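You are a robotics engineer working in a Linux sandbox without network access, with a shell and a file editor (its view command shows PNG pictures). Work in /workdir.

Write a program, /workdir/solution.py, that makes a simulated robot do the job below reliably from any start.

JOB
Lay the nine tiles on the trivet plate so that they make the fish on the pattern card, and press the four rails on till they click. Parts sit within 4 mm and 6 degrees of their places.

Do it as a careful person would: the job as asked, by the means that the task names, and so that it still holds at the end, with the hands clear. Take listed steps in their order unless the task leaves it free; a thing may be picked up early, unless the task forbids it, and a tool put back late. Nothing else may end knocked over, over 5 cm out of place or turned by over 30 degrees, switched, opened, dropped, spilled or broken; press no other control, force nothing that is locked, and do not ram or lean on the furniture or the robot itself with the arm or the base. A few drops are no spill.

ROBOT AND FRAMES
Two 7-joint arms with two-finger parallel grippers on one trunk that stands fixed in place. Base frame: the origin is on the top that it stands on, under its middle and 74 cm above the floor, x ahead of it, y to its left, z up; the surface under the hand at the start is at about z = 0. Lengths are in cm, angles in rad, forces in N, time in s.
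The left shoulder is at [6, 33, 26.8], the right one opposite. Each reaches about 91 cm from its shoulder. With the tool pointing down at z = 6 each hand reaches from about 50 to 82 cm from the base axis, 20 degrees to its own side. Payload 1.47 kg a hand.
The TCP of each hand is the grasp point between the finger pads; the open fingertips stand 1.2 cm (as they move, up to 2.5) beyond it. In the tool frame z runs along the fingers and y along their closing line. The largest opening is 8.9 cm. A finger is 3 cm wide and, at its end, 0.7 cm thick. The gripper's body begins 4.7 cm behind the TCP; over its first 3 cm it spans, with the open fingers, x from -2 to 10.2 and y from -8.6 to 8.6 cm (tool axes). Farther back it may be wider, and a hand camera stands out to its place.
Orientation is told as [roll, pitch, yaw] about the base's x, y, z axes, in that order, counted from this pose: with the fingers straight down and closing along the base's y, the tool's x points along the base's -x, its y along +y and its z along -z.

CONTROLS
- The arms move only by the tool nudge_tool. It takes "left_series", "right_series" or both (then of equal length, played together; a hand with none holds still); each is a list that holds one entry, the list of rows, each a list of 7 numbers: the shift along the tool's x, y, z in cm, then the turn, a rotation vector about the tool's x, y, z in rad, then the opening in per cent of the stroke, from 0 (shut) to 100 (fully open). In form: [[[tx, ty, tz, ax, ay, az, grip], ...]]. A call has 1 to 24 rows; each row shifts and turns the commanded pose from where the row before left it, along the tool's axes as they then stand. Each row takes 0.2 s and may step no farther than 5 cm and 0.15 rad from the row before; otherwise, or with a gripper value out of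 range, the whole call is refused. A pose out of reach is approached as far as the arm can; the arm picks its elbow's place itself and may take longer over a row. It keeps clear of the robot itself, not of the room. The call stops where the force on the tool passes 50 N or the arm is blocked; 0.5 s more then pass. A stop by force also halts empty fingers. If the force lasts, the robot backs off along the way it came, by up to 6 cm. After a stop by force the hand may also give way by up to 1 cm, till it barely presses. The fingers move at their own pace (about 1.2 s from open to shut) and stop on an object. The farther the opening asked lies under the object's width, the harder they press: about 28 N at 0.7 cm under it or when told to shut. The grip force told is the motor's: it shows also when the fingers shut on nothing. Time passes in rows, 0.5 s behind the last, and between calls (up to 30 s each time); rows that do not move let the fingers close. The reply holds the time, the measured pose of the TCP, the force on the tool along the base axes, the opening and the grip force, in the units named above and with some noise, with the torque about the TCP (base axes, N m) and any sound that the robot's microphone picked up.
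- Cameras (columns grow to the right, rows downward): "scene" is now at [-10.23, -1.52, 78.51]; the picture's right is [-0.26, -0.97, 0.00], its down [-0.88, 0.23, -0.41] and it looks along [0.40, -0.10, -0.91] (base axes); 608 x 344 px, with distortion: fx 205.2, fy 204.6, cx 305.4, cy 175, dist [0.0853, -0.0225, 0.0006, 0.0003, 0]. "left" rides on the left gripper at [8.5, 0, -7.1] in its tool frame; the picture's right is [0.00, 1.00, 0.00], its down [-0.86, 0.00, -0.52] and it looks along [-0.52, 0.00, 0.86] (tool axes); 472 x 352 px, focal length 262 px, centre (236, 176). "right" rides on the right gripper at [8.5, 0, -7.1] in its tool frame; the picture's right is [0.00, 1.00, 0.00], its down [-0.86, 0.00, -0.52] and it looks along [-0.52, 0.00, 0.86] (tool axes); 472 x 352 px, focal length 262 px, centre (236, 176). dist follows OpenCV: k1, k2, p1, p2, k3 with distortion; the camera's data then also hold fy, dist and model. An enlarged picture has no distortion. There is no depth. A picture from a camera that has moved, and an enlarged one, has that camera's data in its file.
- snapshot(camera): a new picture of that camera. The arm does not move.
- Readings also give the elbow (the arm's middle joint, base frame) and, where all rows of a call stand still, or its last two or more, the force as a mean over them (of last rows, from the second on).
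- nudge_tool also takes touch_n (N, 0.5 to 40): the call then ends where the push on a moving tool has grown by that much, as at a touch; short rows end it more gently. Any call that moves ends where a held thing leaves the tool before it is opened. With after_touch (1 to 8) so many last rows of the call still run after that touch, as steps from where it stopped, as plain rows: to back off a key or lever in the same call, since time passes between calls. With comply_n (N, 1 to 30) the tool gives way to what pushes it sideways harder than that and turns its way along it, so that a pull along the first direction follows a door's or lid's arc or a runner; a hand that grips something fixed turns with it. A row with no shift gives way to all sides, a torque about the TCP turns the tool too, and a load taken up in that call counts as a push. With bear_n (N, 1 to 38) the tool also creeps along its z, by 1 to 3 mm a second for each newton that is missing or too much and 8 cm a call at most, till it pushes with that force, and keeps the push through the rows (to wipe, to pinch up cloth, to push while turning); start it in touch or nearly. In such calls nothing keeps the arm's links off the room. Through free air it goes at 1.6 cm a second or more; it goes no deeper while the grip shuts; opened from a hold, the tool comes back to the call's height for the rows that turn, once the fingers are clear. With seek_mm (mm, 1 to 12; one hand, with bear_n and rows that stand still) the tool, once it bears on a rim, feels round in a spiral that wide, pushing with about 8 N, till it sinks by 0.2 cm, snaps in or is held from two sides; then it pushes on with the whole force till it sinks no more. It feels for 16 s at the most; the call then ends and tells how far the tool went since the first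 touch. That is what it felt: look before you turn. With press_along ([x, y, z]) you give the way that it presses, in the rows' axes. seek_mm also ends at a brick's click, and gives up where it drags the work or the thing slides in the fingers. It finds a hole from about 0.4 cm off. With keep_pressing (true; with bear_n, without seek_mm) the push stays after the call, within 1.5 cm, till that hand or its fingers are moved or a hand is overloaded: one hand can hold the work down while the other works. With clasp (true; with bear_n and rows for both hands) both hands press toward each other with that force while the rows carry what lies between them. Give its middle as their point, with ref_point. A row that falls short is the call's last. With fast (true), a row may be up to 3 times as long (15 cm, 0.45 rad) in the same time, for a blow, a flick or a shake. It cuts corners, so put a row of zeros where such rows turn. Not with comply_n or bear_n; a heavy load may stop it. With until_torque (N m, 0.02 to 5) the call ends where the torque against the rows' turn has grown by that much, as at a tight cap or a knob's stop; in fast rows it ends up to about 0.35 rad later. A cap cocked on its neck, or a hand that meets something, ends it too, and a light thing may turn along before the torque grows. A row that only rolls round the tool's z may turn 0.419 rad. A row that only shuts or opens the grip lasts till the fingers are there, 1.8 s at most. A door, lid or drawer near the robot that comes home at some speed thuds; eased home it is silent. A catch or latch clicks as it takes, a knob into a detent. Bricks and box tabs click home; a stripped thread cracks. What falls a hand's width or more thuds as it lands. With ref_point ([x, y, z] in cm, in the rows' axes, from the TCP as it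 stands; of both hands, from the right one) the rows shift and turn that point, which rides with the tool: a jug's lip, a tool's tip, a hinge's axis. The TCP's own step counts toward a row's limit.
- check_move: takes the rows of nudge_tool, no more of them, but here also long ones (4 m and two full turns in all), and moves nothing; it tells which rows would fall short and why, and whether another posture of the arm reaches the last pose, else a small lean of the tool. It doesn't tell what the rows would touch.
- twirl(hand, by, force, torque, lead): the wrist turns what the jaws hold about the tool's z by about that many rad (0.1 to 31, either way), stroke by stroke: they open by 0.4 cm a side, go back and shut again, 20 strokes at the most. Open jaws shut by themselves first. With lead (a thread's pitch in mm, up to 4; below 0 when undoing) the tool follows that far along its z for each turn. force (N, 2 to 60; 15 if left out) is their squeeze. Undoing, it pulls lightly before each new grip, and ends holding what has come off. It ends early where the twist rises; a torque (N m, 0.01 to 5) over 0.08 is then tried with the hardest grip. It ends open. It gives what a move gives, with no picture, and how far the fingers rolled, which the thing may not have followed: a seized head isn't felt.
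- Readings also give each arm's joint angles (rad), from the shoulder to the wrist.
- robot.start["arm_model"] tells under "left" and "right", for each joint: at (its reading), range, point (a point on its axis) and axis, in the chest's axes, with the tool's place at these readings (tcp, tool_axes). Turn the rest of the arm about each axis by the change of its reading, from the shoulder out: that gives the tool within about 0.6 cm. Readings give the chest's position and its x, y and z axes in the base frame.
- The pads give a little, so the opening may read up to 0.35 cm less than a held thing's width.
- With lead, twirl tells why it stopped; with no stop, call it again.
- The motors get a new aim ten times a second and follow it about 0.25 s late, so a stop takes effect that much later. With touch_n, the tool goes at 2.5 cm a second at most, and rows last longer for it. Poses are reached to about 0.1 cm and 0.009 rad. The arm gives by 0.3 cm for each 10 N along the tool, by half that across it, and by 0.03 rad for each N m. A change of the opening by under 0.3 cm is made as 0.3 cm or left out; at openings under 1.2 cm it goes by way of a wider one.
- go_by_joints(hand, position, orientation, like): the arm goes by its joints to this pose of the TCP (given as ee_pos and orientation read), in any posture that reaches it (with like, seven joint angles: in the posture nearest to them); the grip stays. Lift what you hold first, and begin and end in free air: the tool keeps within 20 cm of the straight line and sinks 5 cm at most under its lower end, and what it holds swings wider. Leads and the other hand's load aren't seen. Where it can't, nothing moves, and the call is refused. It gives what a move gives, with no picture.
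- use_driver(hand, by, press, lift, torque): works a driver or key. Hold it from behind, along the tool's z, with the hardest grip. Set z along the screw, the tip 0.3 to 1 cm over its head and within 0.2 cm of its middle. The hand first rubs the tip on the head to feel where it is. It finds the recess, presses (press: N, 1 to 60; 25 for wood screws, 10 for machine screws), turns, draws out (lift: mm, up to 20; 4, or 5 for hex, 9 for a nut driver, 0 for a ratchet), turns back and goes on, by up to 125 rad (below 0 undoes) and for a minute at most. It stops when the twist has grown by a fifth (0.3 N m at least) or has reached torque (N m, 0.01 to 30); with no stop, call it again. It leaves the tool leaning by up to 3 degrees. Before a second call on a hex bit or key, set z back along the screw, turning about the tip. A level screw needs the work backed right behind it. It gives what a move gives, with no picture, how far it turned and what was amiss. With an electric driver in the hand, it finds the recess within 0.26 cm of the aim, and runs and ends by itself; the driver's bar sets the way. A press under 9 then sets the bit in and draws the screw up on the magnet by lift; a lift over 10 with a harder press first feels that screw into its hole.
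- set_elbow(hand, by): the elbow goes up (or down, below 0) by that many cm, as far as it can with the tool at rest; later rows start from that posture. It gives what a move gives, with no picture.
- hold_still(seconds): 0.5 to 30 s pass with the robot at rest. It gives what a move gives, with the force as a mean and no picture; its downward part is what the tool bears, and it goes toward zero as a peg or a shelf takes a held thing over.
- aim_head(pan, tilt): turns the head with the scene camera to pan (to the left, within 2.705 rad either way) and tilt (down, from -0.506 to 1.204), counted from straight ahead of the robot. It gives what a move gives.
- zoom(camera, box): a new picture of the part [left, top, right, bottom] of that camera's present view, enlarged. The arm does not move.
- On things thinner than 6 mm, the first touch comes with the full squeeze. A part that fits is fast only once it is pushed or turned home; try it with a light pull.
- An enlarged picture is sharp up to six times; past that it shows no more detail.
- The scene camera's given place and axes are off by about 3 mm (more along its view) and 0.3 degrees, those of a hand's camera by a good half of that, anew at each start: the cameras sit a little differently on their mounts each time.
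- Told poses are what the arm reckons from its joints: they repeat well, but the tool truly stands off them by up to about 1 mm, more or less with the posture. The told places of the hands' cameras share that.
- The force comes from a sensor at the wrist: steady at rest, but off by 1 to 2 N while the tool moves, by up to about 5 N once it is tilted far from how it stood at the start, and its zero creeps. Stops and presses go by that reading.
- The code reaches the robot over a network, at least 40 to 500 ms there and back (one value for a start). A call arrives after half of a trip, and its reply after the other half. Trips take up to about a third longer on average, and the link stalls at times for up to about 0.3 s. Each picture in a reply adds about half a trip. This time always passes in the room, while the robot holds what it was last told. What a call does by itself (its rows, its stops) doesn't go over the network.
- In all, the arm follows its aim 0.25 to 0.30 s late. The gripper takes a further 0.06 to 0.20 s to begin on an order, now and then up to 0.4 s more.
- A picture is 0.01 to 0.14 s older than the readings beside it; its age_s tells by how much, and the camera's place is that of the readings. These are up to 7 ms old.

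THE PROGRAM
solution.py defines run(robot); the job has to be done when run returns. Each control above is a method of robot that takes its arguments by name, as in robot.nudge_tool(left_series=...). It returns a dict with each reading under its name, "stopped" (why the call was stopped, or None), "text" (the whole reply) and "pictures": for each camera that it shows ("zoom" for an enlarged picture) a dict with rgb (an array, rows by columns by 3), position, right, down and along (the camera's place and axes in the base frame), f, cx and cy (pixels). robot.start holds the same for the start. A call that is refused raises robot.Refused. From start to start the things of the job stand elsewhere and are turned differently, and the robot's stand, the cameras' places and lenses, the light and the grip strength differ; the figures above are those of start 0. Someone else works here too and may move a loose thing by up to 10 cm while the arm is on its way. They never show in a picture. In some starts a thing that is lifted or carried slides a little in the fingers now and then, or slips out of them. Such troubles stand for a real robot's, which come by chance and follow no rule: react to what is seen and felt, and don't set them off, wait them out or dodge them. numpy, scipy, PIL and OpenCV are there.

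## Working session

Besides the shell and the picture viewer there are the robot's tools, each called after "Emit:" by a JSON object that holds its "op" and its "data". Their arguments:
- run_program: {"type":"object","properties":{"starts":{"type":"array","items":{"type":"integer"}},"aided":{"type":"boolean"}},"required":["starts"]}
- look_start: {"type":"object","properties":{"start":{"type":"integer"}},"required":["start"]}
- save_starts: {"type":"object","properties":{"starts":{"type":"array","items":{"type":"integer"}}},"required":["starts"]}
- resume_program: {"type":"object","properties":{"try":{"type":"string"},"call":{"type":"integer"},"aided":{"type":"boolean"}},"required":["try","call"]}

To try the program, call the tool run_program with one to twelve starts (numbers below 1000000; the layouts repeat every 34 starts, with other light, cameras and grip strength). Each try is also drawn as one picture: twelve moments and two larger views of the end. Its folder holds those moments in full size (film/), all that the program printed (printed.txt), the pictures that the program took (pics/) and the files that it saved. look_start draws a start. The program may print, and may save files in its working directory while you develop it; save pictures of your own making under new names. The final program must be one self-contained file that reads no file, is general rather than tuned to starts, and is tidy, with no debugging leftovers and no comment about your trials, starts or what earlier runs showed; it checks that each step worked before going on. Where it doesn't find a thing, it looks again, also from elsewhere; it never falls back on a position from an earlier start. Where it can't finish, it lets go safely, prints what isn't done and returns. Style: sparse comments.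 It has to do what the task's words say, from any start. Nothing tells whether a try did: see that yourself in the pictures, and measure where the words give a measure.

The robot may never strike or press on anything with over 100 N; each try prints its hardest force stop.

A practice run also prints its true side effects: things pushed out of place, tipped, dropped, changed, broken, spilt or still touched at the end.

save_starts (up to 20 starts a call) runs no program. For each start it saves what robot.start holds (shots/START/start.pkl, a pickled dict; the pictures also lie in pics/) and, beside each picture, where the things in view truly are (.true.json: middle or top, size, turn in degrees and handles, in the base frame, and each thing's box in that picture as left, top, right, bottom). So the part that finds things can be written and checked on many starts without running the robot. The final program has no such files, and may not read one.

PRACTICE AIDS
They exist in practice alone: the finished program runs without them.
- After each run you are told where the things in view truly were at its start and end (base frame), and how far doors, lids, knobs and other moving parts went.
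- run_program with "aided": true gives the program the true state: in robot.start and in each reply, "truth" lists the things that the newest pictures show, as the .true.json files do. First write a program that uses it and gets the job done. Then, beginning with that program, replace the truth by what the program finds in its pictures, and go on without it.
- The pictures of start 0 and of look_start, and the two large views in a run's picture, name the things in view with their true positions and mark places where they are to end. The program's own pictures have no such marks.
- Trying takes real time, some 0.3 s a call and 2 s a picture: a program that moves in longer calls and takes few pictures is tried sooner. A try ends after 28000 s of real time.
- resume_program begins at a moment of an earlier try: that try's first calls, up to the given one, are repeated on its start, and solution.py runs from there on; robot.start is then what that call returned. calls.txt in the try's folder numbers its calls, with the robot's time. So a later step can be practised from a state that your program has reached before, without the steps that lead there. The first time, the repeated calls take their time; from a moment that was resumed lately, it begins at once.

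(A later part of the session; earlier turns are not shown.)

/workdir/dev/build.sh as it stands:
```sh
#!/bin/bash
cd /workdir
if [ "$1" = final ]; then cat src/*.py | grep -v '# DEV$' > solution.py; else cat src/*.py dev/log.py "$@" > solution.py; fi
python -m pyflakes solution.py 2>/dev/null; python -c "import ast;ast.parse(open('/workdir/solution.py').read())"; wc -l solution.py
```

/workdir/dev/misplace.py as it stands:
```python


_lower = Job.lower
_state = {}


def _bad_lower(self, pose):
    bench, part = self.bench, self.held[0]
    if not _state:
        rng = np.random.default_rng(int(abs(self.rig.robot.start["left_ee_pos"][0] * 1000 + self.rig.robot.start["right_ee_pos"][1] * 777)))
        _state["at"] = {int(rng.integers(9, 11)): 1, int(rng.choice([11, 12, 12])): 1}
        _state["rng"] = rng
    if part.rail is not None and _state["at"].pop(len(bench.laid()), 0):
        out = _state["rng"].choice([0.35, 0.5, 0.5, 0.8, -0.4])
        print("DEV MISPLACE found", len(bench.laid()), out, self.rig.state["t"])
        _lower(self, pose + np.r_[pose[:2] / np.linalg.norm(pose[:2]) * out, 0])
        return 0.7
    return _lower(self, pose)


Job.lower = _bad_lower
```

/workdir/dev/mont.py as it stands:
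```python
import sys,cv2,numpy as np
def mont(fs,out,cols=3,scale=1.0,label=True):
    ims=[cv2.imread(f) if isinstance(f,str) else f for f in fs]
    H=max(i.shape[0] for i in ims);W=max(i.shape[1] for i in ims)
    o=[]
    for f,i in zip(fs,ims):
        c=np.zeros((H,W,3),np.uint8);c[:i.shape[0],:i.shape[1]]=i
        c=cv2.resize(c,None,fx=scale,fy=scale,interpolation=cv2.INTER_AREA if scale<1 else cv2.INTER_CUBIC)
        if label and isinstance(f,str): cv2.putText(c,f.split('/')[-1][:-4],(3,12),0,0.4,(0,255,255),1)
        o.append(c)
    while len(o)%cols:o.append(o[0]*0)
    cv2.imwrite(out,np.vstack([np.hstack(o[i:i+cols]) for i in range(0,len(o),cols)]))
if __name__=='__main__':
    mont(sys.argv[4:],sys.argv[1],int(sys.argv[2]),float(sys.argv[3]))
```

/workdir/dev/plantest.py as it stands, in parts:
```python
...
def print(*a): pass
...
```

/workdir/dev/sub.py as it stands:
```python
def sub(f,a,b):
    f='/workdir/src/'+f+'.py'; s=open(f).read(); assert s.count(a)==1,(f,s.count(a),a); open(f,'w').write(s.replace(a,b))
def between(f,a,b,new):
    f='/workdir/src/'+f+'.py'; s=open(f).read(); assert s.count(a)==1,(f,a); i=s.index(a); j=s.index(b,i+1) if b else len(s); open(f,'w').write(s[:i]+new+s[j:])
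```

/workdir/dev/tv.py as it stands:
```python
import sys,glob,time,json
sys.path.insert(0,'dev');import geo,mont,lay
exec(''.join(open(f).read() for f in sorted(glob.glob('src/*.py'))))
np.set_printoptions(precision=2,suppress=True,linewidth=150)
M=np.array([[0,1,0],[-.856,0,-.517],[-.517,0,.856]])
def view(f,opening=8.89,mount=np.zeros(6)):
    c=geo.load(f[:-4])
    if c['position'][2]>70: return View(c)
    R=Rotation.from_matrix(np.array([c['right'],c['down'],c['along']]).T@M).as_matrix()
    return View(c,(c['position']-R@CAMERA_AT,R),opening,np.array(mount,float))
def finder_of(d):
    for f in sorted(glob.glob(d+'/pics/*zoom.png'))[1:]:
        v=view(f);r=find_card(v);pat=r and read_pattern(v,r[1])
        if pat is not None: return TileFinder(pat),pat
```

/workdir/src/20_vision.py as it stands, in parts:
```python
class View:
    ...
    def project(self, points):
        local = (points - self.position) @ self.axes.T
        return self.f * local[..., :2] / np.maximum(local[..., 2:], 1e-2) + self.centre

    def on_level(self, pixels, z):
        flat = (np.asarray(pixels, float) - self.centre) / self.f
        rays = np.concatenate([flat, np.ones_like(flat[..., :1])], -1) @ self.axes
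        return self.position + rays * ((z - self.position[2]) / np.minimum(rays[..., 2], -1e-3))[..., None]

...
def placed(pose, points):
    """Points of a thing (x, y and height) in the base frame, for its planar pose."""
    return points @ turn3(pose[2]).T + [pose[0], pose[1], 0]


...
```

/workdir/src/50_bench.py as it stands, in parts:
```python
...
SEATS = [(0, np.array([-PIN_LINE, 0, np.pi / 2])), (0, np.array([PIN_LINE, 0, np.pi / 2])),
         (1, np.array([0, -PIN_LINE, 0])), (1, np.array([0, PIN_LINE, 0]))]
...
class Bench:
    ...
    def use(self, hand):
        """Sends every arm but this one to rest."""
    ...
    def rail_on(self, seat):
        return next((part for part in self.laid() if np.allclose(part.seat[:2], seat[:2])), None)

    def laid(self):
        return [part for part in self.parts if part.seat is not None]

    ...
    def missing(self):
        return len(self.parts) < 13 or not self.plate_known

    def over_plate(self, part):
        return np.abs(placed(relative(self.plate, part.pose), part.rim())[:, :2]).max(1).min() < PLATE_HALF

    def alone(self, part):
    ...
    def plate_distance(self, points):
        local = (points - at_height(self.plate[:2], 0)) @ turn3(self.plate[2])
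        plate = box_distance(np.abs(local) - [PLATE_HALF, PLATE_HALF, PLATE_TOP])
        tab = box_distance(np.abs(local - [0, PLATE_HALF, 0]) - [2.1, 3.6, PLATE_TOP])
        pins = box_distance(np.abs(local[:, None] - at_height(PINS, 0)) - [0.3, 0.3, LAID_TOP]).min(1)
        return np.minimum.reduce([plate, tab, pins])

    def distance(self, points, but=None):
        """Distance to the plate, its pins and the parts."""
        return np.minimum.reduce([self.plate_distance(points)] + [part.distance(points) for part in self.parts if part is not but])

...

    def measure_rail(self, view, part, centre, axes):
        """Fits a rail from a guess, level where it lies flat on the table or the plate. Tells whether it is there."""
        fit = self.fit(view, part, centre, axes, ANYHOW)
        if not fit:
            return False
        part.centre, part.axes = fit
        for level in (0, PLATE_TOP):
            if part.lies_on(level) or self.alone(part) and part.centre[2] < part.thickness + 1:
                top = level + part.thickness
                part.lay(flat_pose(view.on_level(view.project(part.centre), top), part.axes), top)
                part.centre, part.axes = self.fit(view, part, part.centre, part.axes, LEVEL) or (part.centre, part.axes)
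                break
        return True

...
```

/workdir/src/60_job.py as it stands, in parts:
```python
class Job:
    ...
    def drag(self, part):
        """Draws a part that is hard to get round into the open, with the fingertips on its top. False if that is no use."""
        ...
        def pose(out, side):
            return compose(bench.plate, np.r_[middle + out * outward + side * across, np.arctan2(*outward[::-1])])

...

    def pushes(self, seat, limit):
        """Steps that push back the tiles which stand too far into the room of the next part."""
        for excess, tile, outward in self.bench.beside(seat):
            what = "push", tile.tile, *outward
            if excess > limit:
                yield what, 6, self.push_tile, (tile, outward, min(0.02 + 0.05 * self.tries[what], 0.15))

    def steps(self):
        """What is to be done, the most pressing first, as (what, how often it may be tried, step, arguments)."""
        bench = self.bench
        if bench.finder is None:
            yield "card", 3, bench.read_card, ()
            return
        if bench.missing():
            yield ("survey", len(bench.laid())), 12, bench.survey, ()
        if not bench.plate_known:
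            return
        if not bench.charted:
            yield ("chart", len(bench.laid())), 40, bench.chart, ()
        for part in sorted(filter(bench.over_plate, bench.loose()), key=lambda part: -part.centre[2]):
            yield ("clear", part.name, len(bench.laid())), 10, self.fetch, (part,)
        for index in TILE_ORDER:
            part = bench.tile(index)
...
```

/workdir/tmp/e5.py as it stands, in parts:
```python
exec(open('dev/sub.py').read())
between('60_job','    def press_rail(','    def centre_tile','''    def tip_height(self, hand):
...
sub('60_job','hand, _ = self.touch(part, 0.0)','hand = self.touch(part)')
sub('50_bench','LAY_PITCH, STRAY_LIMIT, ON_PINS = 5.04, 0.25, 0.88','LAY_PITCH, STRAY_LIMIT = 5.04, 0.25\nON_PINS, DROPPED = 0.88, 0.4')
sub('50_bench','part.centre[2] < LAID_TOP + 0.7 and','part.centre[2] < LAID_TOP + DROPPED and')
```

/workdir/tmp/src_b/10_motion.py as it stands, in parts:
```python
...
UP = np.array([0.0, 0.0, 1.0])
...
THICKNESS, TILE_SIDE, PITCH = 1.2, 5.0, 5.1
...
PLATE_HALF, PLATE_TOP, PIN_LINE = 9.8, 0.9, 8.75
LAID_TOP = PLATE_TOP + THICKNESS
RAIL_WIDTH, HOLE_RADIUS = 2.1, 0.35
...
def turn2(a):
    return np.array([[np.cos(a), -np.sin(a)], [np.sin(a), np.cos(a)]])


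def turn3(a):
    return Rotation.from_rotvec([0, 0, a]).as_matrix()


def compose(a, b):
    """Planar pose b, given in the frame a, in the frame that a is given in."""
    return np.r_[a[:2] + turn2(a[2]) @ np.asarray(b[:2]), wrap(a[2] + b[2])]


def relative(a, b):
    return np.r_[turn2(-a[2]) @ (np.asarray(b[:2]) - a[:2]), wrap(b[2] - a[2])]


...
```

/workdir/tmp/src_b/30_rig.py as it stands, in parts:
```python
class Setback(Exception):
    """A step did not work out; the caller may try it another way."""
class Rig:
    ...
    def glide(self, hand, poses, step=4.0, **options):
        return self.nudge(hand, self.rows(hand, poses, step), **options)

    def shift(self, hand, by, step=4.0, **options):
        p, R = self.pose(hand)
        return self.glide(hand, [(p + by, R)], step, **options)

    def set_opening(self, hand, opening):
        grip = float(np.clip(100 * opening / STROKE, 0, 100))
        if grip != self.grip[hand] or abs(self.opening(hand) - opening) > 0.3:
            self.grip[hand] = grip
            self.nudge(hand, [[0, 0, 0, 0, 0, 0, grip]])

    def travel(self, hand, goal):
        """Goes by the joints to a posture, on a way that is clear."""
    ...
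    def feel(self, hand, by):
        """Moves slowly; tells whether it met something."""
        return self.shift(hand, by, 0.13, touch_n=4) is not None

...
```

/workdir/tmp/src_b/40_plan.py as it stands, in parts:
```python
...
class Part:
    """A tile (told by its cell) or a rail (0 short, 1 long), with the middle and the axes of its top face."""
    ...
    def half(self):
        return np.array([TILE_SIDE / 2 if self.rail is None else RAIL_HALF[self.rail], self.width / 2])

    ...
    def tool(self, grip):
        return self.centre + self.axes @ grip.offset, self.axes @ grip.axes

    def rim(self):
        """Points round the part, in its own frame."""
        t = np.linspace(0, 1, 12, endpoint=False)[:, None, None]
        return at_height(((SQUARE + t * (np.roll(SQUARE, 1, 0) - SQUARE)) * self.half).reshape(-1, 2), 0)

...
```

```bash
cd /workdir && python dev/mont.py tmp/m.png 3 1.2 runs/040_start119/pics/563_right.png runs/040_start119/pics/566_right.png runs/040_start119/pics/597_right.png runs/040_start113/pics/558_right.png runs/040_start113/pics/560_right.png runs/040_start116/pics/593_left.png
```

```text
(no output)
```

View /workdir/tmp/m.png

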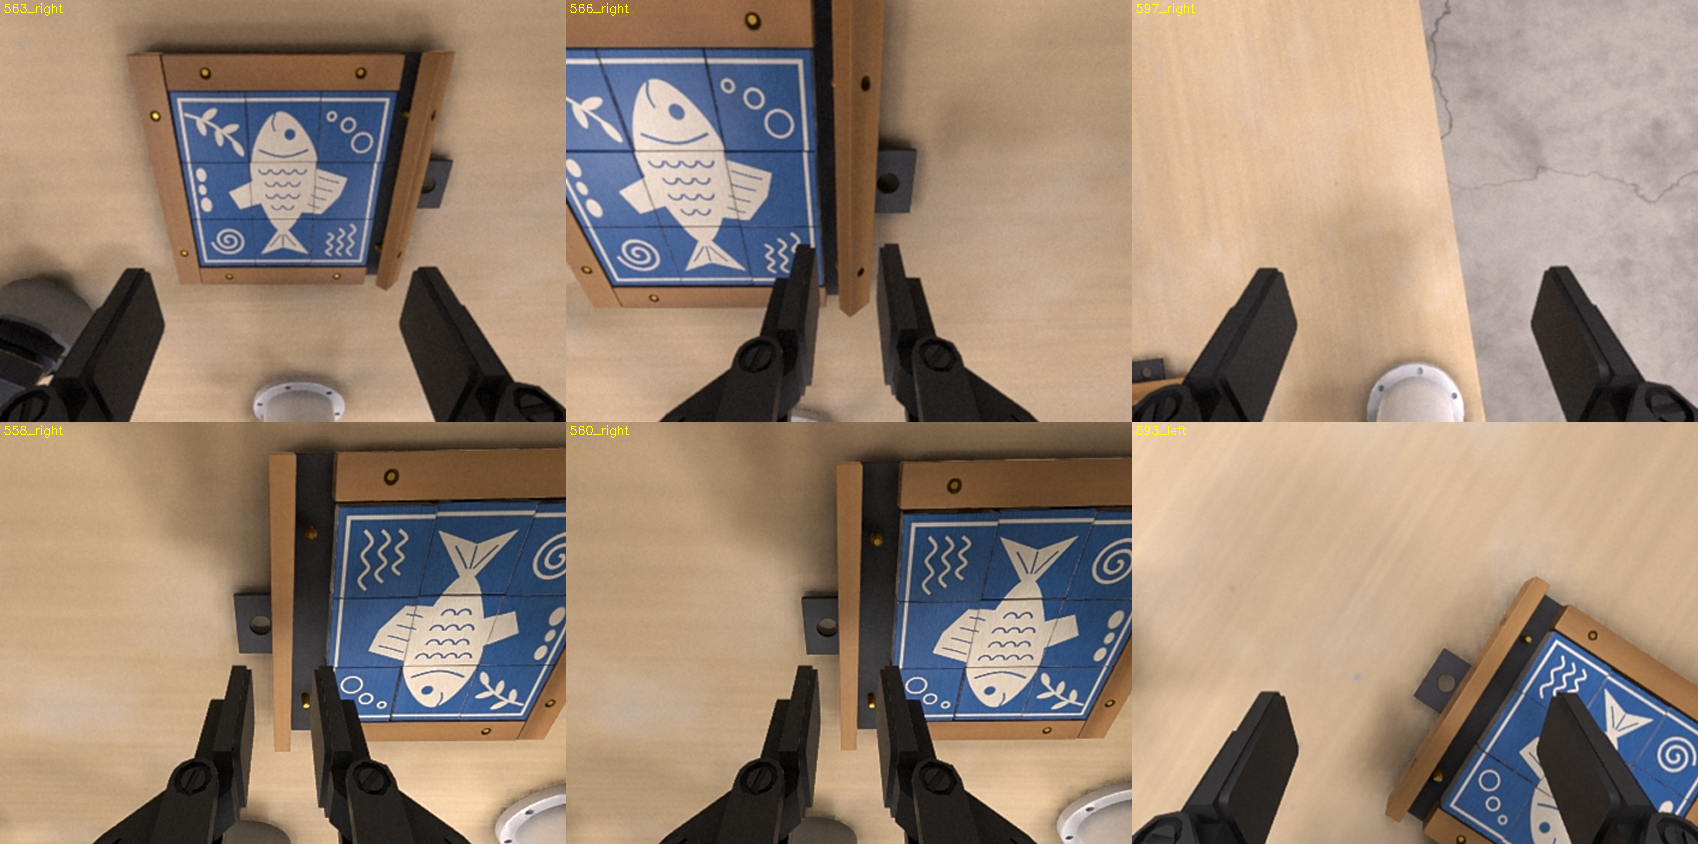

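```bash
cd /workdir && cp -r src tmp/src_c && cat > tmp/e.py <<'EOF'
exec(open('dev/sub.py').read())
sub('50_bench','''        return np.abs(placed(relative(self.plate, part.pose), part.rim())[:, :2]).max(1).min() < PLATE_HALF
''','''        return self.plate_distance(placed(part.pose, part.rim())).min() < 0
''')
sub('50_bench','''        part.centre, part.axes = fit
        for level in (0, PLATE_TOP):
''','''        part.centre, part.axes = fit
        if part.on_edge:
            self.ground(view, part)
        for level in (0, PLATE_TOP):
''')
sub('50_bench','''    def measure_rail(self, view, part, centre, axes):
''','''    def ground(self, view, part):
        """A rail on edge shows its height poorly: takes the lowest place along the line of sight where it can stand."""
        pixel = view.project(part.centre)
        foot = np.linspace(-1, 1, 41)[:, None] * part.half[0] * part.axes[:, 0] - RAIL_WIDTH * part.axes[:, 2]
        for top in np.arange(RAIL_WIDTH, 5, 0.1):
            part.centre = view.on_level(pixel, top)
            if min(self.distance(part.centre + foot, part).min(), (part.centre + foot)[:, 2].min()) > -0.15:
                return

    def measure_rail(self, view, part, centre, axes):
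''')
sub('60_job','''    def pushes(self, seat, limit):
''','''    def sweep(self, seat):
        """Tips over a rail that leans on the pins of a seat, with the shut fingertips passing just above them."""
        rig, bench = self.rig, self.bench
        outward = turn2(bench.plate[2]) @ seat[:2] / PIN_LINE
        spot = Part(np.r_[bench.plate[:2] + PITCH * outward, LAID_TOP + 0.3], turn3(bench.plate[2]))
        plan = bench.planner.drag(spot, 7.5 * outward)
        if not plan:
            raise Setback("there is no room to clear the pins")
        hand, (p, R) = plan.hand, spot.tool(plan.grip)
        print("DEV SWEEP", seat, hand, round(plan.margin, 1))  # DEV
        bench.use(hand)
        rig.set_opening(hand, 0)
        rig.travel(hand, plan.hover)
        bench.charted = False
        rig.glide(hand, [(p + 3 * UP, R)])
        if not rig.feel(hand, -3 * UP):
            rig.shift(hand, np.r_[plan.goal, 0], 0.3, touch_n=6)
            print("DEV swept", (rig.pose(hand)[0] - p).round(1), rig.reply["stopped"])  # DEV
        rig.shift(hand, 3 * UP, 1.0)

    def sweeps(self):
        """Steps that clear an empty seat where a rail stays out of sight."""
        bench = self.bench
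        if self.tries["survey", len(bench.laid())] and bench.leads and sum(part.rail is not None for part in bench.parts) < 4:
            for number, (_, seat) in enumerate(SEATS):
                if bench.rail_on(seat) is None and np.linalg.norm(compose(bench.plate, seat)[:2] - bench.leads[-1]) < 4.5:
                    yield ("sweep", number, self.tries["survey", len(bench.laid())] // 3), 1, self.sweep, (seat,)

    def pushes(self, seat, limit):
''')
sub('60_job','''        if bench.missing():
            yield ("survey"''','''        if bench.plate_known:
            yield from self.sweeps()
        if bench.missing():
            yield ("survey"''')
EOF
python tmp/e.py && dev/build.sh dev/misplace.py && sed -n 1,40p dev/plantest.py; sed -n 495,512p runs/040_start113/calls.txt | cut -c1-120; grep -n "mount" runs/040_start11[36]/dev.log; grep -n "DEV plate" runs/040_start113/dev.log | tail -2
```

```text
2246 solution.py
import os
os.environ['OMP_NUM_THREADS']=os.environ['OPENBLAS_NUM_THREADS']='1'
exec(open('dev/tv.py').read())
import pickle,multiprocessing as mp
_p=print
def print(*a): pass
class Fake:
    Refused=KeyError
    def __init__(s,st): s.start=st
def setup(s):
    st=pickle.load(open(f'shots/{s}/start.pkl','rb'))
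    job=Job(Fake(st));b=job.bench;th=lay.things(s)
    b.room.place_card(lay.pose([t for t in th if t['name']=='pattern card'][0]))
    pl=lay.pose([t for t in th if 'plate' in t['name']][0]);b.plate=pl;b.plate_known=True
    b.table += list(placed(b.room.card, np.array([(k * CARD_HALF, CARD_FOOT, 0) for k in (-1, 1)]))[:, :2])
    i=0
    for t in th:
        if 'tile' in t['name'] or 'rail' in t['name']:
            p=lay.pose(t)
            if 'tile' in t['name']: b.enter(Part(np.r_[p[:2],1.2],turn3(p[2]),tile=i));i+=1
            else: b.enter(Part(np.r_[p[:2],1.2],turn3(p[2]),rail=int('long' in t['name'])))
    return job
def one(s):
    job=setup(s);b=job.bench;o=f'{s} n={len(b.parts)}';t0=time.time()
    seq=[(b.tile(i),None) for i in TILE_ORDER if b.tile(i)]+[(None,x) for x in SEATS]
    for part,x in seq:
        if part is None:
            goal=compose(b.plate,x[1])[:2];spare=[r for r in b.loose() if r.rail==x[0]]
            if not spare: continue
            part=min(spare,key=lambda r:np.linalg.norm(r.centre[:2]-goal));seats=[x[1],x[1]+[0,0,np.pi]]
        else: seats=[cell_of(part)]
        goals=[compose(b.plate,k) for k in seats]
        for k in range(3):
            plan=job.choose_plan(part,goals)
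            if plan is None or plan.margin<0.7:
                way=job.way_out(part);dr=way is not None and b.planner.drag(part,way)
                o+=f' | DRAG {part.name}{part.centre[:2].round()} {way} {dr and (round(float(dr.margin),1),dr.grip.axes[:,2])}'
                if dr: part.centre=part.centre+np.r_[way,0];continue
            if plan is None: o+=f' | NONE {part.name}{part.centre[:2].round()}';break
            direct=any(g is plan.goal for g in goals)
495 918.6 s nudge_tool
496 920.1 s go_by_joints
497 920.3 s snapshot
498 925.8 s go_by_joints
499 928.1 s go_by_joints
500 930.1 s nudge_tool
501 932.5 s go_by_joints
502 934.7 s go_by_joints
503 934.9 s snapshot
504 937.1 s go_by_joints
505 937.4 s snapshot
506 939.6 s go_by_joints
507 939.8 s snapshot
508 941.2 s nudge_tool
509 944.1 s nudge_tool
510 945.5 s nudge_tool
511 946.4 s nudge_tool
512 947.8 s nudge_tool
runs/040_start113/dev.log:3:DEV mount left 4 [ 0.214   0.0679 -0.1276  0.0005 -0.0008 -0.0003] [ 29.595 -13.773   0.037]
runs/040_start113/dev.log:12:DEV mount right 4 [ 5.800e-02  1.580e-02  1.411e-01 -0.000e+00 -2.000e-03 -1.000e-04] [ 29.67  -13.628   0.038]
runs/040_start116/dev.log:3:DEV mount left 4 [ 0.0813 -0.0863  0.2205  0.0005  0.0004  0.0003] [44.105 14.358  0.774]
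runs/040_start116/dev.log:33:DEV mount right 4 [ 0.0861  0.0507  0.0434 -0.0015 -0.0027 -0.0002] [44.137 14.26   0.779]
320:DEV plate [-0.2  0.1  0. ] [ 2. 12.] 42 -0.01
333:DEV plate [ 0.   0.1 -0. ] [0. 0.] 42 0.05
```

Emit:
{"op": "run_program", "data": {"starts": [113,116,119,121,84,77,46,118]}}

```text
start 113: the program ran to its end; ended at 1051 s after 546 calls; force stops 0; side effects: none; picture: runs/041_start113/film.png
truly, at the start (base frame, cm): trivet plate middle [29.5, -11.9, 1.0], turned 2.0 degrees; sgraffito tile middle [35.2, -50.6, 0.6], turned -17.0 degrees; sgraffito tile middle [23.2, 20.4, 0.6], turned 115.0 degrees; sgraffito tile middle [34.7, 24.8, 0.6], turned -41.0 degrees; sgraffito tile middle [30.0, -40.8, 0.6], turned 88.0 degrees; sgraffito tile middle [34.6, 9.7, 0.6], turned -70.0 degrees; sgraffito tile middle [45.0, -19.5, 0.6], turned -154.0 degrees; sgraffito tile middle [10.5, -19.5, 0.6], turned -114.0 degrees; sgraffito tile middle [11.5, -1.7, 0.6], turned 46.0 degrees; sgraffito tile middle [34.6, 33.4, 0.6], turned -137.0 degrees; long rail middle [46.2, 5.5, 0.6], turned -88.0 degrees; short rail middle [54.5, 22.0, 0.6], turned 24.0 degrees; long rail middle [44.1, -37.6, 0.6], turned -82.0 degrees; short rail middle [55.8, -42.2, 0.6], turned 50.0 degrees; pattern card middle [61.6, -9.7, 13.3], turned -90.0 degrees
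truly, at the end (base frame, cm): trivet plate middle [29.5, -11.9, 1.0], turned 2.0 degrees; sgraffito tile middle [24.4, -8.8, 1.5], turned 2.0 degrees; sgraffito tile middle [29.4, -8.7, 1.5], turned 2.0 degrees; sgraffito tile middle [34.4, -8.5, 1.5], turned 2.0 degrees; sgraffito tile middle [24.5, -13.8, 1.5], turned 2.0 degrees; sgraffito tile middle [29.5, -13.7, 1.5], turned 2.0 degrees; sgraffito tile middle [34.6, -13.5, 1.5], turned 2.0 degrees; sgraffito tile middle [24.8, -18.8, 1.5], turned 2.0 degrees; sgraffito tile middle [29.8, -18.7, 1.5], turned 2.0 degrees; sgraffito tile middle [34.8, -18.6, 1.5], turned 2.0 degrees; long rail middle [29.3, -5.0, 1.5], turned 2.0 degrees; short rail middle [38.3, -13.4, 1.5], turned -178.0 degrees; long rail middle [29.9, -22.4, 1.5], turned 2.0 degrees; short rail middle [20.9, -14.0, 1.5], turned -178.0 degrees
Setback: a short rail does not sit on its pins.
Setback: a short rail does not sit on its pins.
Setback: a short rail is not in the fingers.
The fish is laid and the four rails are pressed on.

start 116: the program ran to its end; ended at 967 s after 589 calls; force stops 0; side effects: none; picture: runs/041_start116/film.png
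truly, at the start (base frame, cm): trivet plate middle [42.8, 15.6, 1.0], turned 45.0 degrees; sgraffito tile middle [25.0, 10.9, 0.6], turned 91.0 degrees; sgraffito tile middle [41.6, 39.6, 0.6], turned 38.0 degrees; sgraffito tile middle [52.5, 40.5, 0.6], turned -33.0 degrees; sgraffito tile middle [19.6, 3.4, 0.6], turned -34.0 degrees; sgraffito tile middle [41.7, 59.9, 0.6], turned -86.0 degrees; sgraffito tile middle [29.3, 33.4, 0.6], turned 72.0 degrees; sgraffito tile middle [15.2, 21.9, 0.6], turned -46.0 degrees; sgraffito tile middle [55.0, 56.4, 0.6], turned -139.0 degrees; sgraffito tile middle [55.2, 28.2, 0.6], turned 94.0 degrees; long rail middle [65.5, 49.0, 0.6], turned -144.0 degrees; short rail middle [74.1, 26.8, 0.6], turned -174.0 degrees; long rail middle [22.1, -3.1, 0.6], turned -134.0 degrees; short rail middle [24.8, -11.6, 0.6], turned -22.0 degrees; pattern card middle [57.5, -5.1, 13.3], turned -132.0 degrees
truly, at the end (base frame, cm): trivet plate middle [42.8, 15.6, 1.0], turned 45.0 degrees; sgraffito tile middle [36.9, 14.2, 1.5], turned 45.0 degrees; sgraffito tile middle [40.5, 17.7, 1.5], turned 45.0 degrees; sgraffito tile middle [44.1, 21.2, 1.5], turned 44.0 degrees; sgraffito tile middle [40.5, 10.7, 1.5], turned 45.0 degrees; sgraffito tile middle [44.1, 14.2, 1.5], turned 44.0 degrees; sgraffito tile middle [47.7, 17.7, 1.5], turned 44.0 degrees; sgraffito tile middle [44.1, 7.1, 1.5], turned 45.0 degrees; sgraffito tile middle [47.7, 10.7, 1.5], turned 45.0 degrees; sgraffito tile middle [51.2, 14.2, 1.5], turned 44.0 degrees; long rail middle [38.0, 20.5, 1.5], turned -135.0 degrees; short rail middle [50.3, 20.4, 1.5], turned -135.0 degrees; long rail middle [50.2, 8.0, 1.5], turned -135.0 degrees; short rail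 middle [37.9, 8.1, 1.5], turned 45.0 degrees
Setback: a short rail is not in the fingers.
Setback: a short rail is not where it was seen.
Setback: a long rail is not in the fingers.
The fish is laid and the four rails are pressed on.

start 119: the program ran to its end; ended at 2178 s after 1219 calls; force stops 0; side effects: none; picture: runs/041_start119/film.png
truly, at the start (base frame, cm): trivet plate middle [30.5, -9.2, 1.0], turned -137.0 degrees; sgraffito tile middle [15.9, -20.7, 0.6], turned 38.0 degrees; sgraffito tile middle [12.6, 3.4, 0.6], turned -109.0 degrees; sgraffito tile middle [25.4, -26.2, 0.6], turned -105.0 degrees; sgraffito tile middle [45.8, -29.4, 0.6], turned -73.0 degrees; sgraffito tile middle [2.2, -18.8, 0.6], turned 66.0 degrees; sgraffito tile middle [59.2, -35.2, 0.6], turned 124.0 degrees; sgraffito tile middle [48.3, -41.3, 0.6], turned -118.0 degrees; sgraffito tile middle [-4.6, 11.8, 0.6], turned -156.0 degrees; sgraffito tile middle [35.8, 7.5, 0.6], turned 32.0 degrees; long rail middle [18.2, 12.5, 0.6], turned -45.0 degrees; short rail middle [29.9, 25.6, 0.6], turned 111.0 degrees; long rail middle [34.8, -41.0, 0.6], turned -53.0 degrees; short rail middle [56.7, -20.2, 0.6], turned -139.0 degrees; pattern card middle [55.5, 10.5, 13.3], turned -45.0 degrees
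truly, at the end (base frame, cm): trivet plate middle [30.5, -9.2, 1.0], turned -137.0 degrees; sgraffito tile middle [36.3, -8.0, 1.5], turned -136.0 degrees; sgraffito tile middle [32.7, -11.6, 1.5], turned -136.0 degrees; sgraffito tile middle [29.1, -15.0, 1.5], turned -136.0 degrees; sgraffito tile middle [32.9, -4.4, 1.5], turned -136.0 degrees; sgraffito tile middle [29.3, -7.9, 1.5], turned -136.0 degrees; sgraffito tile middle [25.6, -11.4, 1.5], turned -136.0 degrees; sgraffito tile middle [29.5, -0.8, 1.5], turned -136.0 degrees; sgraffito tile middle [25.9, -4.3, 1.5], turned -136.0 degrees; sgraffito tile middle [22.2, -7.7, 1.5], turned -136.0 degrees; long rail middle [23.3, -1.6, 1.5], turned 44.0 degrees; short rail middle [22.9, -13.9, 1.5], turned -137.0 degrees; long rail middle [38.8, -18.1, 1.2], turned 43.0 degrees; short rail middle [35.6, -1.9, 1.5], turned -137.0 degrees
Setback: tile 8 is not in the fingers.
Setback: a short rail is not where it was seen.
Setback: a short rail is not where it was seen.
Setback: a short rail is not where it was seen.
Setback: a long rail is not where it was seen.
Setback: a long rail is not where it was seen.
Setback: a long rail is not where it was seen.
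Not done: 1 of the rails are not pressed on.

start 121: the program ran to its end; ended at 1011 s after 555 calls; force stops 1, the hardest at 50 N; side effects: none; picture: runs/041_start121/film.png
truly, at the start (base frame, cm): trivet plate middle [40.4, -20.1, 1.0], turned 100.0 degrees; sgraffito tile middle [29.2, -41.5, 0.6], turned -152.0 degrees; sgraffito tile middle [19.1, -6.3, 0.6], turned -157.0 degrees; sgraffito tile middle [39.0, 20.6, 0.6], turned 83.0 degrees; sgraffito tile middle [32.9, -55.4, 0.6], turned 7.0 degrees; sgraffito tile middle [21.9, 7.9, 0.6], turned 19.0 degrees; sgraffito tile middle [17.6, -29.1, 0.6], turned -155.0 degrees; sgraffito tile middle [12.7, 19.7, 0.6], turned 154.0 degrees; sgraffito tile middle [48.0, -0.6, 0.6], turned -30.0 degrees; long rail middle [34.5, 2.5, 0.6], turned -65.0 degrees; short rail middle [56.9, 9.5, 0.6], turned 106.0 degrees; long rail middle [40.1, -43.2, 0.6], turned -90.0 degrees; short rail middle [53.0, -49.0, 0.6], turned 97.0 degrees; pattern card middle [64.9, -20.0, 13.3], turned -90.0 degrees
truly, at the end (base frame, cm): trivet plate middle [40.4, -20.1, 1.0], turned 100.0 degrees; sgraffito tile middle [38.2, -25.7, 1.5], turned 100.0 degrees; sgraffito tile middle [37.4, -20.7, 1.5], turned 100.0 degrees; sgraffito tile middle [36.5, -15.7, 1.5], turned 100.0 degrees; sgraffito tile middle [43.1, -24.9, 1.5], turned 100.0 degrees; sgraffito tile middle [42.3, -19.9, 1.5], turned 100.0 degrees; sgraffito tile middle [41.4, -15.0, 1.5], turned 100.0 degrees; sgraffito tile middle [48.0, -23.9, 1.5], turned 100.0 degrees; sgraffito tile middle [47.2, -18.9, 1.5], turned 100.0 degrees; sgraffito tile middle [46.3, -13.9, 1.5], turned 100.0 degrees; long rail middle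 [33.6, -21.3, 1.5], turned -80.0 degrees; short rail middle [40.7, -11.2, 1.5], turned -80.0 degrees; long rail middle [50.8, -18.3, 1.5], turned -80.0 degrees; short rail middle [43.7, -28.4, 1.5], turned 100.0 degrees
Setback: a short rail does not sit on its pins.
Setback: a short rail is not where it was seen.
The fish is laid and the four rails are pressed on.

start 84: the program ran to its end; ended at 1393 s after 699 calls; force stops 0; side effects: none; picture: runs/041_start84/film.png
truly, at the start (base frame, cm): trivet plate middle [38.9, 24.0, 1.0], turned -93.0 degrees; sgraffito tile middle [28.6, -15.1, 0.6], turned 89.0 degrees; sgraffito tile middle [16.7, 23.8, 0.6], turned -125.0 degrees; sgraffito tile middle [56.1, -9.7, 0.6], turned -23.0 degrees; sgraffito tile middle [21.3, 31.7, 0.6], turned 101.0 degrees; sgraffito tile middle [30.3, -2.9, 0.6], turned -108.0 degrees; sgraffito tile middle [18.1, 3.9, 0.6], turned -38.0 degrees; sgraffito tile middle [32.2, 49.1, 0.6], turned -84.0 degrees; long rail middle [39.2, 49.0, 0.6], turned 82.0 degrees; short rail middle [48.0, 48.0, 0.6], turned 155.0 degrees; long rail middle [40.2, -9.9, 0.6], turned -72.0 degrees; short rail middle [49.6, -0.4, 0.6], turned 3.0 degrees; pattern card middle [65.3, 17.3, 13.3], turned -89.0 degrees
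truly, at the end (base frame, cm): trivet plate middle [38.9, 24.0, 1.0], turned -93.0 degrees; sgraffito tile middle [42.4, 28.7, 1.5], turned -93.0 degrees; sgraffito tile middle [42.1, 23.7, 1.5], turned -93.0 degrees; sgraffito tile middle [41.8, 18.7, 1.5], turned -93.0 degrees; sgraffito tile middle [37.4, 29.0, 1.5], turned -93.0 degrees; sgraffito tile middle [37.1, 24.0, 1.5], turned -93.0 degrees; sgraffito tile middle [36.8, 19.0, 1.5], turned -93.0 degrees; sgraffito tile middle [32.4, 29.3, 1.5], turned -93.0 degrees; sgraffito tile middle [32.1, 24.3, 1.5], turned -93.0 degrees; sgraffito tile middle [31.8, 19.3, 1.5], turned -93.0 degrees; long rail middle [28.4, 24.6, 1.5], turned 87.0 degrees; short rail middle [37.6, 32.9, 1.5], turned -93.0 degrees; long rail middle [45.8, 23.6, 1.5], turned -93.0 degrees; short rail middle [36.7, 15.3, 1.5], turned -93.0 degrees
Setback: tile 2 is not in the fingers.
Setback: tile 4 is not in the fingers.
Setback: tile 1 is not in the fingers.
Setback: a short rail is not in the fingers.
Setback: a short rail is not in the fingers.
Setback: a long rail is not in the fingers.
The fish is laid and the four rails are pressed on.

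start 77: the program ran to its end; ended at 860 s after 492 calls; force stops 1, the hardest at 50 N; side effects: none; picture: runs/041_start77/film.png
truly, at the start (base frame, cm): trivet plate middle [41.5, -15.1, 1.0], turned -53.0 degrees; sgraffito tile middle [42.4, -51.8, 0.6], turned 33.0 degrees; sgraffito tile middle [11.0, -4.9, 0.6], turned 177.0 degrees; sgraffito tile middle [25.1, -5.9, 0.6], turned -62.0 degrees; sgraffito tile middle [54.5, -40.9, 0.6], turned 174.0 degrees; sgraffito tile middle [21.4, -20.0, 0.6], turned -48.0 degrees; sgraffito tile middle [59.6, -21.5, 0.6], turned 11.0 degrees; sgraffito tile middle [33.5, -38.5, 0.6], turned -12.0 degrees; sgraffito tile middle [9.5, 7.6, 0.6], turned 112.0 degrees; sgraffito tile middle [22.7, -34.9, 0.6], turned 117.0 degrees; long rail middle [23.5, 7.4, 0.6], turned -46.0 degrees; short rail middle [27.6, 12.4, 0.6], turned -124.0 degrees; long rail middle [49.0, -34.7, 0.6], turned -126.0 degrees; short rail middle [63.7, -38.5, 0.6], turned 37.0 degrees; pattern card middle [63.1, -2.5, 13.3], turned -44.0 degrees
truly, at the end (base frame, cm): trivet plate middle [41.5, -15.1, 1.0], turned -53.0 degrees; sgraffito tile middle [41.2, -9.2, 1.5], turned -53.0 degrees; sgraffito tile middle [44.2, -13.2, 1.5], turned -53.0 degrees; sgraffito tile middle [47.2, -17.2, 1.5], turned -53.0 degrees; sgraffito tile middle [37.2, -12.1, 1.5], turned -53.0 degrees; sgraffito tile middle [40.2, -16.1, 1.5], turned -53.0 degrees; sgraffito tile middle [43.2, -20.1, 1.5], turned -53.0 degrees; sgraffito tile middle [33.0, -15.2, 1.5], turned -53.0 degrees; sgraffito tile middle [36.1, -19.1, 1.5], turned -53.0 degrees; sgraffito tile middle [39.2, -23.1, 1.5], turned -53.0 degrees; long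 rail middle [47.1, -10.9, 1.5], turned -53.0 degrees; short rail middle [34.8, -9.2, 1.5], turned 127.0 degrees; long rail middle [33.1, -21.4, 1.5], turned -53.0 degrees; short rail middle [45.4, -23.1, 1.5], turned -53.0 degrees
Setback: tile 2 is not in the fingers.
Setback: tile 4 is not in the fingers.
The fish is laid and the four rails are pressed on.

start 46: the program ran to its end; ended at 895 s after 546 calls; force stops 0; side effects: none; picture: runs/041_start46/film.png
truly, at the start (base frame, cm): trivet plate middle [36.0, 17.9, 1.0], turned 51.0 degrees; sgraffito tile middle [22.3, 34.2, 0.6], turned -102.0 degrees; sgraffito tile middle [66.6, 29.5, 0.6], turned -170.0 degrees; sgraffito tile middle [-3.3, 23.5, 0.6], turned 113.0 degrees; sgraffito tile middle [44.5, 41.5, 0.6], turned -49.0 degrees; sgraffito tile middle [24.8, -15.6, 0.6], turned -6.0 degrees; sgraffito tile middle [17.9, 9.6, 0.6], turned -179.0 degrees; sgraffito tile middle [41.6, 50.5, 0.6], turned 65.0 degrees; long rail middle [52.7, 33.0, 0.6], turned -166.0 degrees; short rail middle [65.2, 43.7, 0.6], turned -130.0 degrees; long rail middle [19.4, -0.3, 0.6], turned -123.0 degrees; short rail middle [18.6, -9.6, 0.6], turned 136.0 degrees; pattern card middle [54.4, -2.3, 13.3], turned -136.0 degrees
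truly, at the end (base frame, cm): trivet plate middle [36.0, 17.9, 1.0], turned 51.0 degrees; sgraffito tile middle [30.3, 16.0, 1.5], turned 51.0 degrees; sgraffito tile middle [33.5, 19.9, 1.5], turned 51.0 degrees; sgraffito tile middle [36.6, 23.8, 1.5], turned 51.0 degrees; sgraffito tile middle [34.2, 12.7, 1.5], turned 51.0 degrees; sgraffito tile middle [37.3, 16.6, 1.5], turned 51.0 degrees; sgraffito tile middle [40.5, 20.5, 1.5], turned 51.0 degrees; sgraffito tile middle [38.1, 9.6, 1.5], turned 51.0 degrees; sgraffito tile middle [41.3, 13.5, 1.5], turned 51.0 degrees; sgraffito tile middle [44.4, 17.4, 1.5], turned 51.0 degrees; long rail middle [44.2, 11.2, 1.5], turned -129.0 degrees; short rail middle [42.9, 23.6, 1.5], turned -129.0 degrees; long rail middle [30.6, 22.2, 1.5], turned -129.0 degrees; short rail middle [31.9, 9.9, 1.5], turned -129.0 degrees
Setback: a short rail is not where it was seen.
Setback: a short rail is not in the fingers.
Setback: a short rail is not where it was seen.
Setback: a short rail is not where it was seen.
Setback: a short rail is not in the fingers.
The fish is laid and the four rails are pressed on.

start 118: the program ran to its end; ended at 1024 s after 619 calls; force stops 0; side effects: none; picture: runs/041_start118/film.png
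truly, at the start (base frame, cm): trivet plate middle [38.9, 24.0, 1.0], turned -93.0 degrees; sgraffito tile middle [28.6, -15.1, 0.6], turned 89.0 degrees; sgraffito tile middle [16.7, 23.8, 0.6], turned -125.0 degrees; sgraffito tile middle [56.1, -9.7, 0.6], turned -23.0 degrees; sgraffito tile middle [21.3, 31.7, 0.6], turned 101.0 degrees; sgraffito tile middle [30.3, -2.9, 0.6], turned -108.0 degrees; sgraffito tile middle [18.1, 3.9, 0.6], turned -38.0 degrees; sgraffito tile middle [32.2, 49.1, 0.6], turned -84.0 degrees; long rail middle [39.2, 49.0, 0.6], turned 82.0 degrees; short rail middle [48.0, 48.0, 0.6], turned 155.0 degrees; long rail middle [40.2, -9.9, 0.6], turned -72.0 degrees; short rail middle [49.6, -0.4, 0.6], turned 3.0 degrees; pattern card middle [65.3, 17.3, 13.3], turned -89.0 degrees
truly, at the end (base frame, cm): trivet plate middle [38.9, 24.0, 1.0], turned -93.0 degrees; sgraffito tile middle [42.3, 28.9, 1.5], turned -94.0 degrees; sgraffito tile middle [42.0, 23.9, 1.5], turned -94.0 degrees; sgraffito tile middle [41.7, 18.8, 1.5], turned -93.0 degrees; sgraffito tile middle [37.3, 29.1, 1.5], turned -94.0 degrees; sgraffito tile middle [37.0, 24.1, 1.5], turned -94.0 degrees; sgraffito tile middle [36.7, 19.1, 1.5], turned -93.0 degrees; sgraffito tile middle [32.3, 29.4, 1.5], turned -94.0 degrees; sgraffito tile middle [32.0, 24.4, 1.5], turned -94.0 degrees; sgraffito tile middle [31.7, 19.4, 1.5], turned -93.0 degrees; long rail middle [28.4, 24.6, 1.5], turned 87.0 degrees; short rail middle [37.6, 32.8, 1.5], turned -93.0 degrees; long rail middle [45.9, 23.6, 1.5], turned -93.0 degrees; short rail middle [36.7, 15.4, 1.5], turned 87.0 degrees
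Setback: tile 6 is not in the fingers.
Setback: tile 1 is not in the fingers.
Setback: a long rail is not in the fingers.
Setback: a long rail does not go onto its pins.
The fish is laid and the four rails are pressed on.
```

```bash
cd /workdir && grep -nE "MISPLACE|SETBACK|found|STAGING|DRAG|BARE|SWE|swept|refind|gripped|plan" runs/041_start119/dev.log | cut -c1-150 | awk -F: '$1>180' | head -60; tail -5 runs/041_start119/dev.log | cut -c1-200
```

```text
188:DEV plan a long rail [18.3 12.7  1.2] ('right', 1.1, 6.5, 0) t 948.1
189:DEV refind [-0.1  -0.06  0.  ] 0.0 [0. 0.]
190:DEV gripped 2.09 21.8 [0.06 0.04 0.06] depth 0.64
218:DEV plan a long rail [ 34.8 -40.8   1.2] ('right', 1.3, 7.8, 0) t 1059.7
219:DEV refind [ 0.12 -0.29  0.  ] 0.0 [0. 0.]
220:DEV gripped 2.09 22.2 [ 0.07 -0.   -0.05] depth 0.75
223:DEV MISPLACE found 12 0.8 1077.7
226:DEV BARE a long rail [0.         8.75       3.14159265]
228:DEV plan a long rail [ 36.  -15.1   3. ] None t 1087.8
229:DEV STAGING [ 42.  -30.    6.3] right 0.3 4.9 0.0 [0.  0.  1.6]
231:DEV SETBACK a long rail is not where it was seen 1094.2 
233:DEV found a long rail [ 35.6 -15.    1.2] [0. 0.] 
234:DEV plan a long rail [ 35.6 -15.    1.2] None t 1147.1
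235:DEV DRAG a long rail [ 3.9 -3.9] left 8.4 [ 0.  0. -1.]
237:DEV SETBACK a long rail is not where it was seen 1160.9 
238:DEV SWEEP [0.   8.75 0.  ] left 9.6
239:DEV swept [ 5.3 -5.5  0.1] None
240:DEV found a long rail [ 36.7 -15.7   1.2] [0. 0.] 
244:DEV plan a long rail [ 36.7 -15.7   1.2] None t 1191.1
245:DEV DRAG a long rail [ 3.9 -3.9] left 8.4 [ 0.  0. -1.]
246:DEV refind [-0.16 -0.08  0.9 ] 0.0 [0. 0.]
247:DEV plan a long rail [ 36.5 -15.7   2.1] None t 1198.8
248:DEV STAGING [ 42.  -30.    6.3] right 2.5 3.5 0.0 [-3.5  0.   1.6]
249:DEV DRAG a long rail [ 3.9 -3.9] left 9.3 [ 0.  0. -1.]
250:DEV refind [0.01 0.01 0.  ] 0.01 [0. 0.]
251:DEV plan a long rail [ 40.4 -19.6   2.1] None t 1222.0
252:DEV STAGING [ 42.  -30.    6.3] right 0.2 4.9 0.0 [0.  0.  1.6]
254:DEV SETBACK a long rail is not where it was seen 1235.0 
DEV head survey 12 True lacks [] [0, 1, 0]
DEV head survey 12 True lacks [] [0, 1, 0]
DEV head survey 12 True lacks [] [0, 1, 0]
DEV head survey 12 True lacks [] [0, 1, 0]
Not done: 1 of the rails are not pressed on.
```

```bash
cd /workdir && for s in 121 77; do echo == $s; awk '/MISPLACE/{p=1} p' runs/041_start$s/dev.log | grep -vE "DEV (plate|chart|held|press|heard|strays)" | cut -c1-170 | head -48; done; grep -n "50\b" runs/041_start121/calls.txt | head -3; head -3 runs/041_start121/calls.txt
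```

```text
== 121
DEV MISPLACE found 9 -0.4 437.5
DEV lowered 0.7 0.06 0 0 [-0.1, 0.3, 0.8]
DEV rocked 0.15 0.12 1.15 [-1.0, 2.3, 7.1] None
DEV rocked -0.15 -0.08 1.13 [0.1, -1.7, 5.5] None
DEV rocked 0.3 0.24 1.16 [0.2, 2.1, 5.6] None
DEV rocked -0.3 -0.12 1.17 [-0.1, -2.8, 6.0] None
DEV rocked 0.45 0.35 1.17 [-1.5, 1.2, 6.3] None
DEV rocked -0.45 -0.4 1.17 [-0.5, -1.8, 4.4] None
Setback: a short rail does not sit on its pins.
DEV SETBACK a short rail does not sit on its pins 482.4 
DEV found a short rail [ 43.9 -27.7   1.9] [0. 0.] 
DEV head survey 13 True lacks [] [0, 1, 1, 0]
DEV plan a short rail [ 43.9 -27.7   1.9] None t 491.9
DEV DRAG a short rail [-5.1 -2.1] right 9.0 [ 0.  0. -1.]
Setback: a short rail is not where it was seen.
DEV SETBACK a short rail is not where it was seen 497.5 
DEV SWEEP [-8.75        0.          1.57079633] right 8.9
DEV swept [ 1.4 -7.6  0.1] None
DEV found a short rail [ 44.3 -28.6   1.2] [0. 0.] 
DEV head survey 13 True lacks [] [0, 1, 1, 0]
DEV PUSH tile 6 right [1. 0.] excess 0.22 aim -0.02 0.0 2.8 room 0.48 cam out True
DEV pushed [ 1.1 -0.8] -0.02 None [0.0, 0.6, 0.6]
DEV plan a short rail [56.9  9.6  1.2] ('left', 5.5, 1.6, 0) t 580.4
DEV refind [ 0.04 -0.15  0.  ] 0.0 [0. 0.]
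DEV gripped 2.11 20.0 [-0.04  0.02  0.01] depth 0.69
DEV lowered 0.71 0.06 0 0 [-0.5, 0.8, 0.7]
DEV PUSH tile 8 left [ 0. -1.] excess 0.12 aim -0.02 0.0 2.8 room 0.48 cam out False
DEV pushed [0.1 0.2] 0.03 None [0.2, 0.5, -0.2]
DEV PUSH tile 7 right [ 0. -1.] excess 0.13 aim -0.02 0.3 2.8 room 0.48 cam out False
DEV pushed [-0.2  0.5] -0.02 None [0.1, 1.1, 0.7]
DEV PUSH tile 9 right [ 0. -1.] excess 0.12 aim -0.02 -0.3 2.8 room 0.48 cam out False
DEV pushed [-0.4 -0.4] 0.02 None [0.4, 0.5, 0.5]
DEV plan a long rail [34.5  2.7  1.2] ('right', 5.3, 1.4, 0) t 713.4
DEV refind [ 0.03 -0.26  0.  ] 0.0 [0. 0.]
DEV gripped 2.08 21.0 [-0.08  0.1  -0.06] depth 0.76
DEV MISPLACE found 11 0.8 732.5
DEV lowered 0.7 0.1 0 0 [0.0, 0.8, 0.8]
DEV BARE a long rail [ 0.         -8.75        3.14159265]
DEV found a long rail [ 53.2 -18.1   2.2] [0. 0.] ON EDGE
DEV head survey 13 True lacks [] [0, 1, 0, 1]
DEV plan a long rail [ 53.2 -18.1   2.2] None t 746.3
DEV STAGING [30.   6.   1.7] left 9.2 -0.1 0.0 [3.5 0.  1.6]
DEV refind [ 0.12 -0.   -0.11] 0.01 [0. 0.]
DEV gripped 1.2 23.6 [-0.02  0.08  0.14] depth 0.76
DEV plan a long rail [ 39.9 -42.9   1.2] ('right', 5.4, 1.4, 0) t 794.2
DEV refind [ 0.11 -0.21  0.  ] 0.0 [0. 0.]
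DEV gripped 2.08 21.0 [ 0.01  0.03 -0.02] depth 0.72
DEV lowered 0.91 0.1 0 0 [-0.7, 1.0, 0.2]
== 77
DEV MISPLACE found 9 0.5 525.5
DEV lowered 0.7 0.09 0 0 [0.6, -0.8, 0.5]
DEV BARE a short rail [-8.75        0.          1.57079633]
DEV found a short rail [33.6 -7.7  2.3] [0. 0.] ON EDGE
DEV head survey 13 True lacks [] [0, 1, 1, 0]
DEV plan a short rail [33.6 -7.7  2.3] None t 540.5
DEV STAGING [ 30.  -42.    4.5] right 1.7 4.9 0.0 [0.  0.  1.6]
DEV refind [-0.76 -0.55 -0.2 ] 0.0 [0. 0.]
DEV gripped 1.19 22.4 [-0.    0.05 -0.05] depth 0.95
DEV plan a short rail [ 31.6 -42.3   1.2] ('right', 2.2, 6.5, 0) t 567.7
DEV refind [-0.39 -0.94  0.  ] 0.01 [0. 0.]
DEV gripped 2.09 21.4 [0.07 0.   0.04] depth 0.66
DEV lowered 0.93 0.07 0 0 [0.5, -0.4, 0.0]
DEV eased 0.65 out/along [0.1 0.1] [-0.7, -0.5, 6.7] None
DEV tile level 0.0 0.01
DEV plan a short rail [ 64.  -38.5   1.2] ('right', 1.3, 7.8, 0) t 628.9
DEV refind [-0.31 -0.    0.  ] 0.0 [0. 0.]
DEV gripped 2.09 21.4 [-0.01  0.08 -0.03] depth 0.73
DEV lowered 0.93 0.1 0 0 [0.3, -0.1, 0.0]
DEV eased 0.74 out/along [-0.5  1.2] [-1.0, -1.5, 8.9] None
DEV plan a long rail [ 49.2 -34.8   1.2] ('right', 1.3, 7.8, 0) t 678.4
DEV refind [-0.25  0.04  0.  ] 0.0 [0. 0.]
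DEV gripped 2.09 21.9 [-0.03  0.08 -0.01] depth 0.71
DEV lowered 1.12 0.1 0 0 [0.5, -0.3, -0.4]
DEV eased 0.7 out/along [0.1 0.2] [0.1, 1.1, 4.7] None
DEV rocked 0.15 0.33 0.51 [0.7, 0.0, -0.2] None
DEV rocked -0.15 -0.23 0.12 [-1.9, -1.7, 6.4] None
DEV plan a long rail [23.4  7.5  1.2] ('right', 1.2, 4.3, 0) t 735.5
DEV refind [-0.02 -0.1   0.  ] 0.0 [0. 0.]
DEV gripped 2.09 20.9 [-0.06  0.01 -0.01] depth 0.71
DEV MISPLACE found 12 0.5 753.1
DEV lowered 0.7 0.1 0 0 [0.6, 0.1, 0.7]
DEV BARE a long rail [0.   8.75 0.  ]
DEV head survey 12 True lacks [] [0, 1, 0]
DEV found a long rail [48.3 -9.9  3.1] [0. 0.] ON EDGE
DEV plan a long rail [48.3 -9.9  3.1] None t 781.1
DEV STAGING [ 45. -39.   3.] right 0.4 3.6 0.0 [0.  0.  1.6]
DEV refind [ 0.88 -1.02 -0.11] 0.0 [0. 0.]
DEV gripped 1.19 22.0 [0.02 0.06 0.03] depth 0.87
DEV plan a long rail [ 44.8 -40.6   1.2] ('right', 1.2, 4.3, 0) t 804.6
DEV refind [-1.33  0.47  0.  ] 0.0 [0. 0.]
DEV gripped 2.09 21.4 [ 0.   -0.07  0.06] depth 0.64
DEV lowered 1.02 0.1 0 0 [0.6, 0.1, -0.5]
DEV eased 0.64 out/along [-0.2  0.1] [-0.3, -0.2, 8.4] None
The fish is laid and the four rails are pressed on.
50:50 77.0 s nudge_tool
93:93 150.2 s go_by_joints
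146:146 250.5 s nudge_tool
1 2.6 s nudge_tool
2 4.0 s aim_head
3 4.2 s snapshot
```

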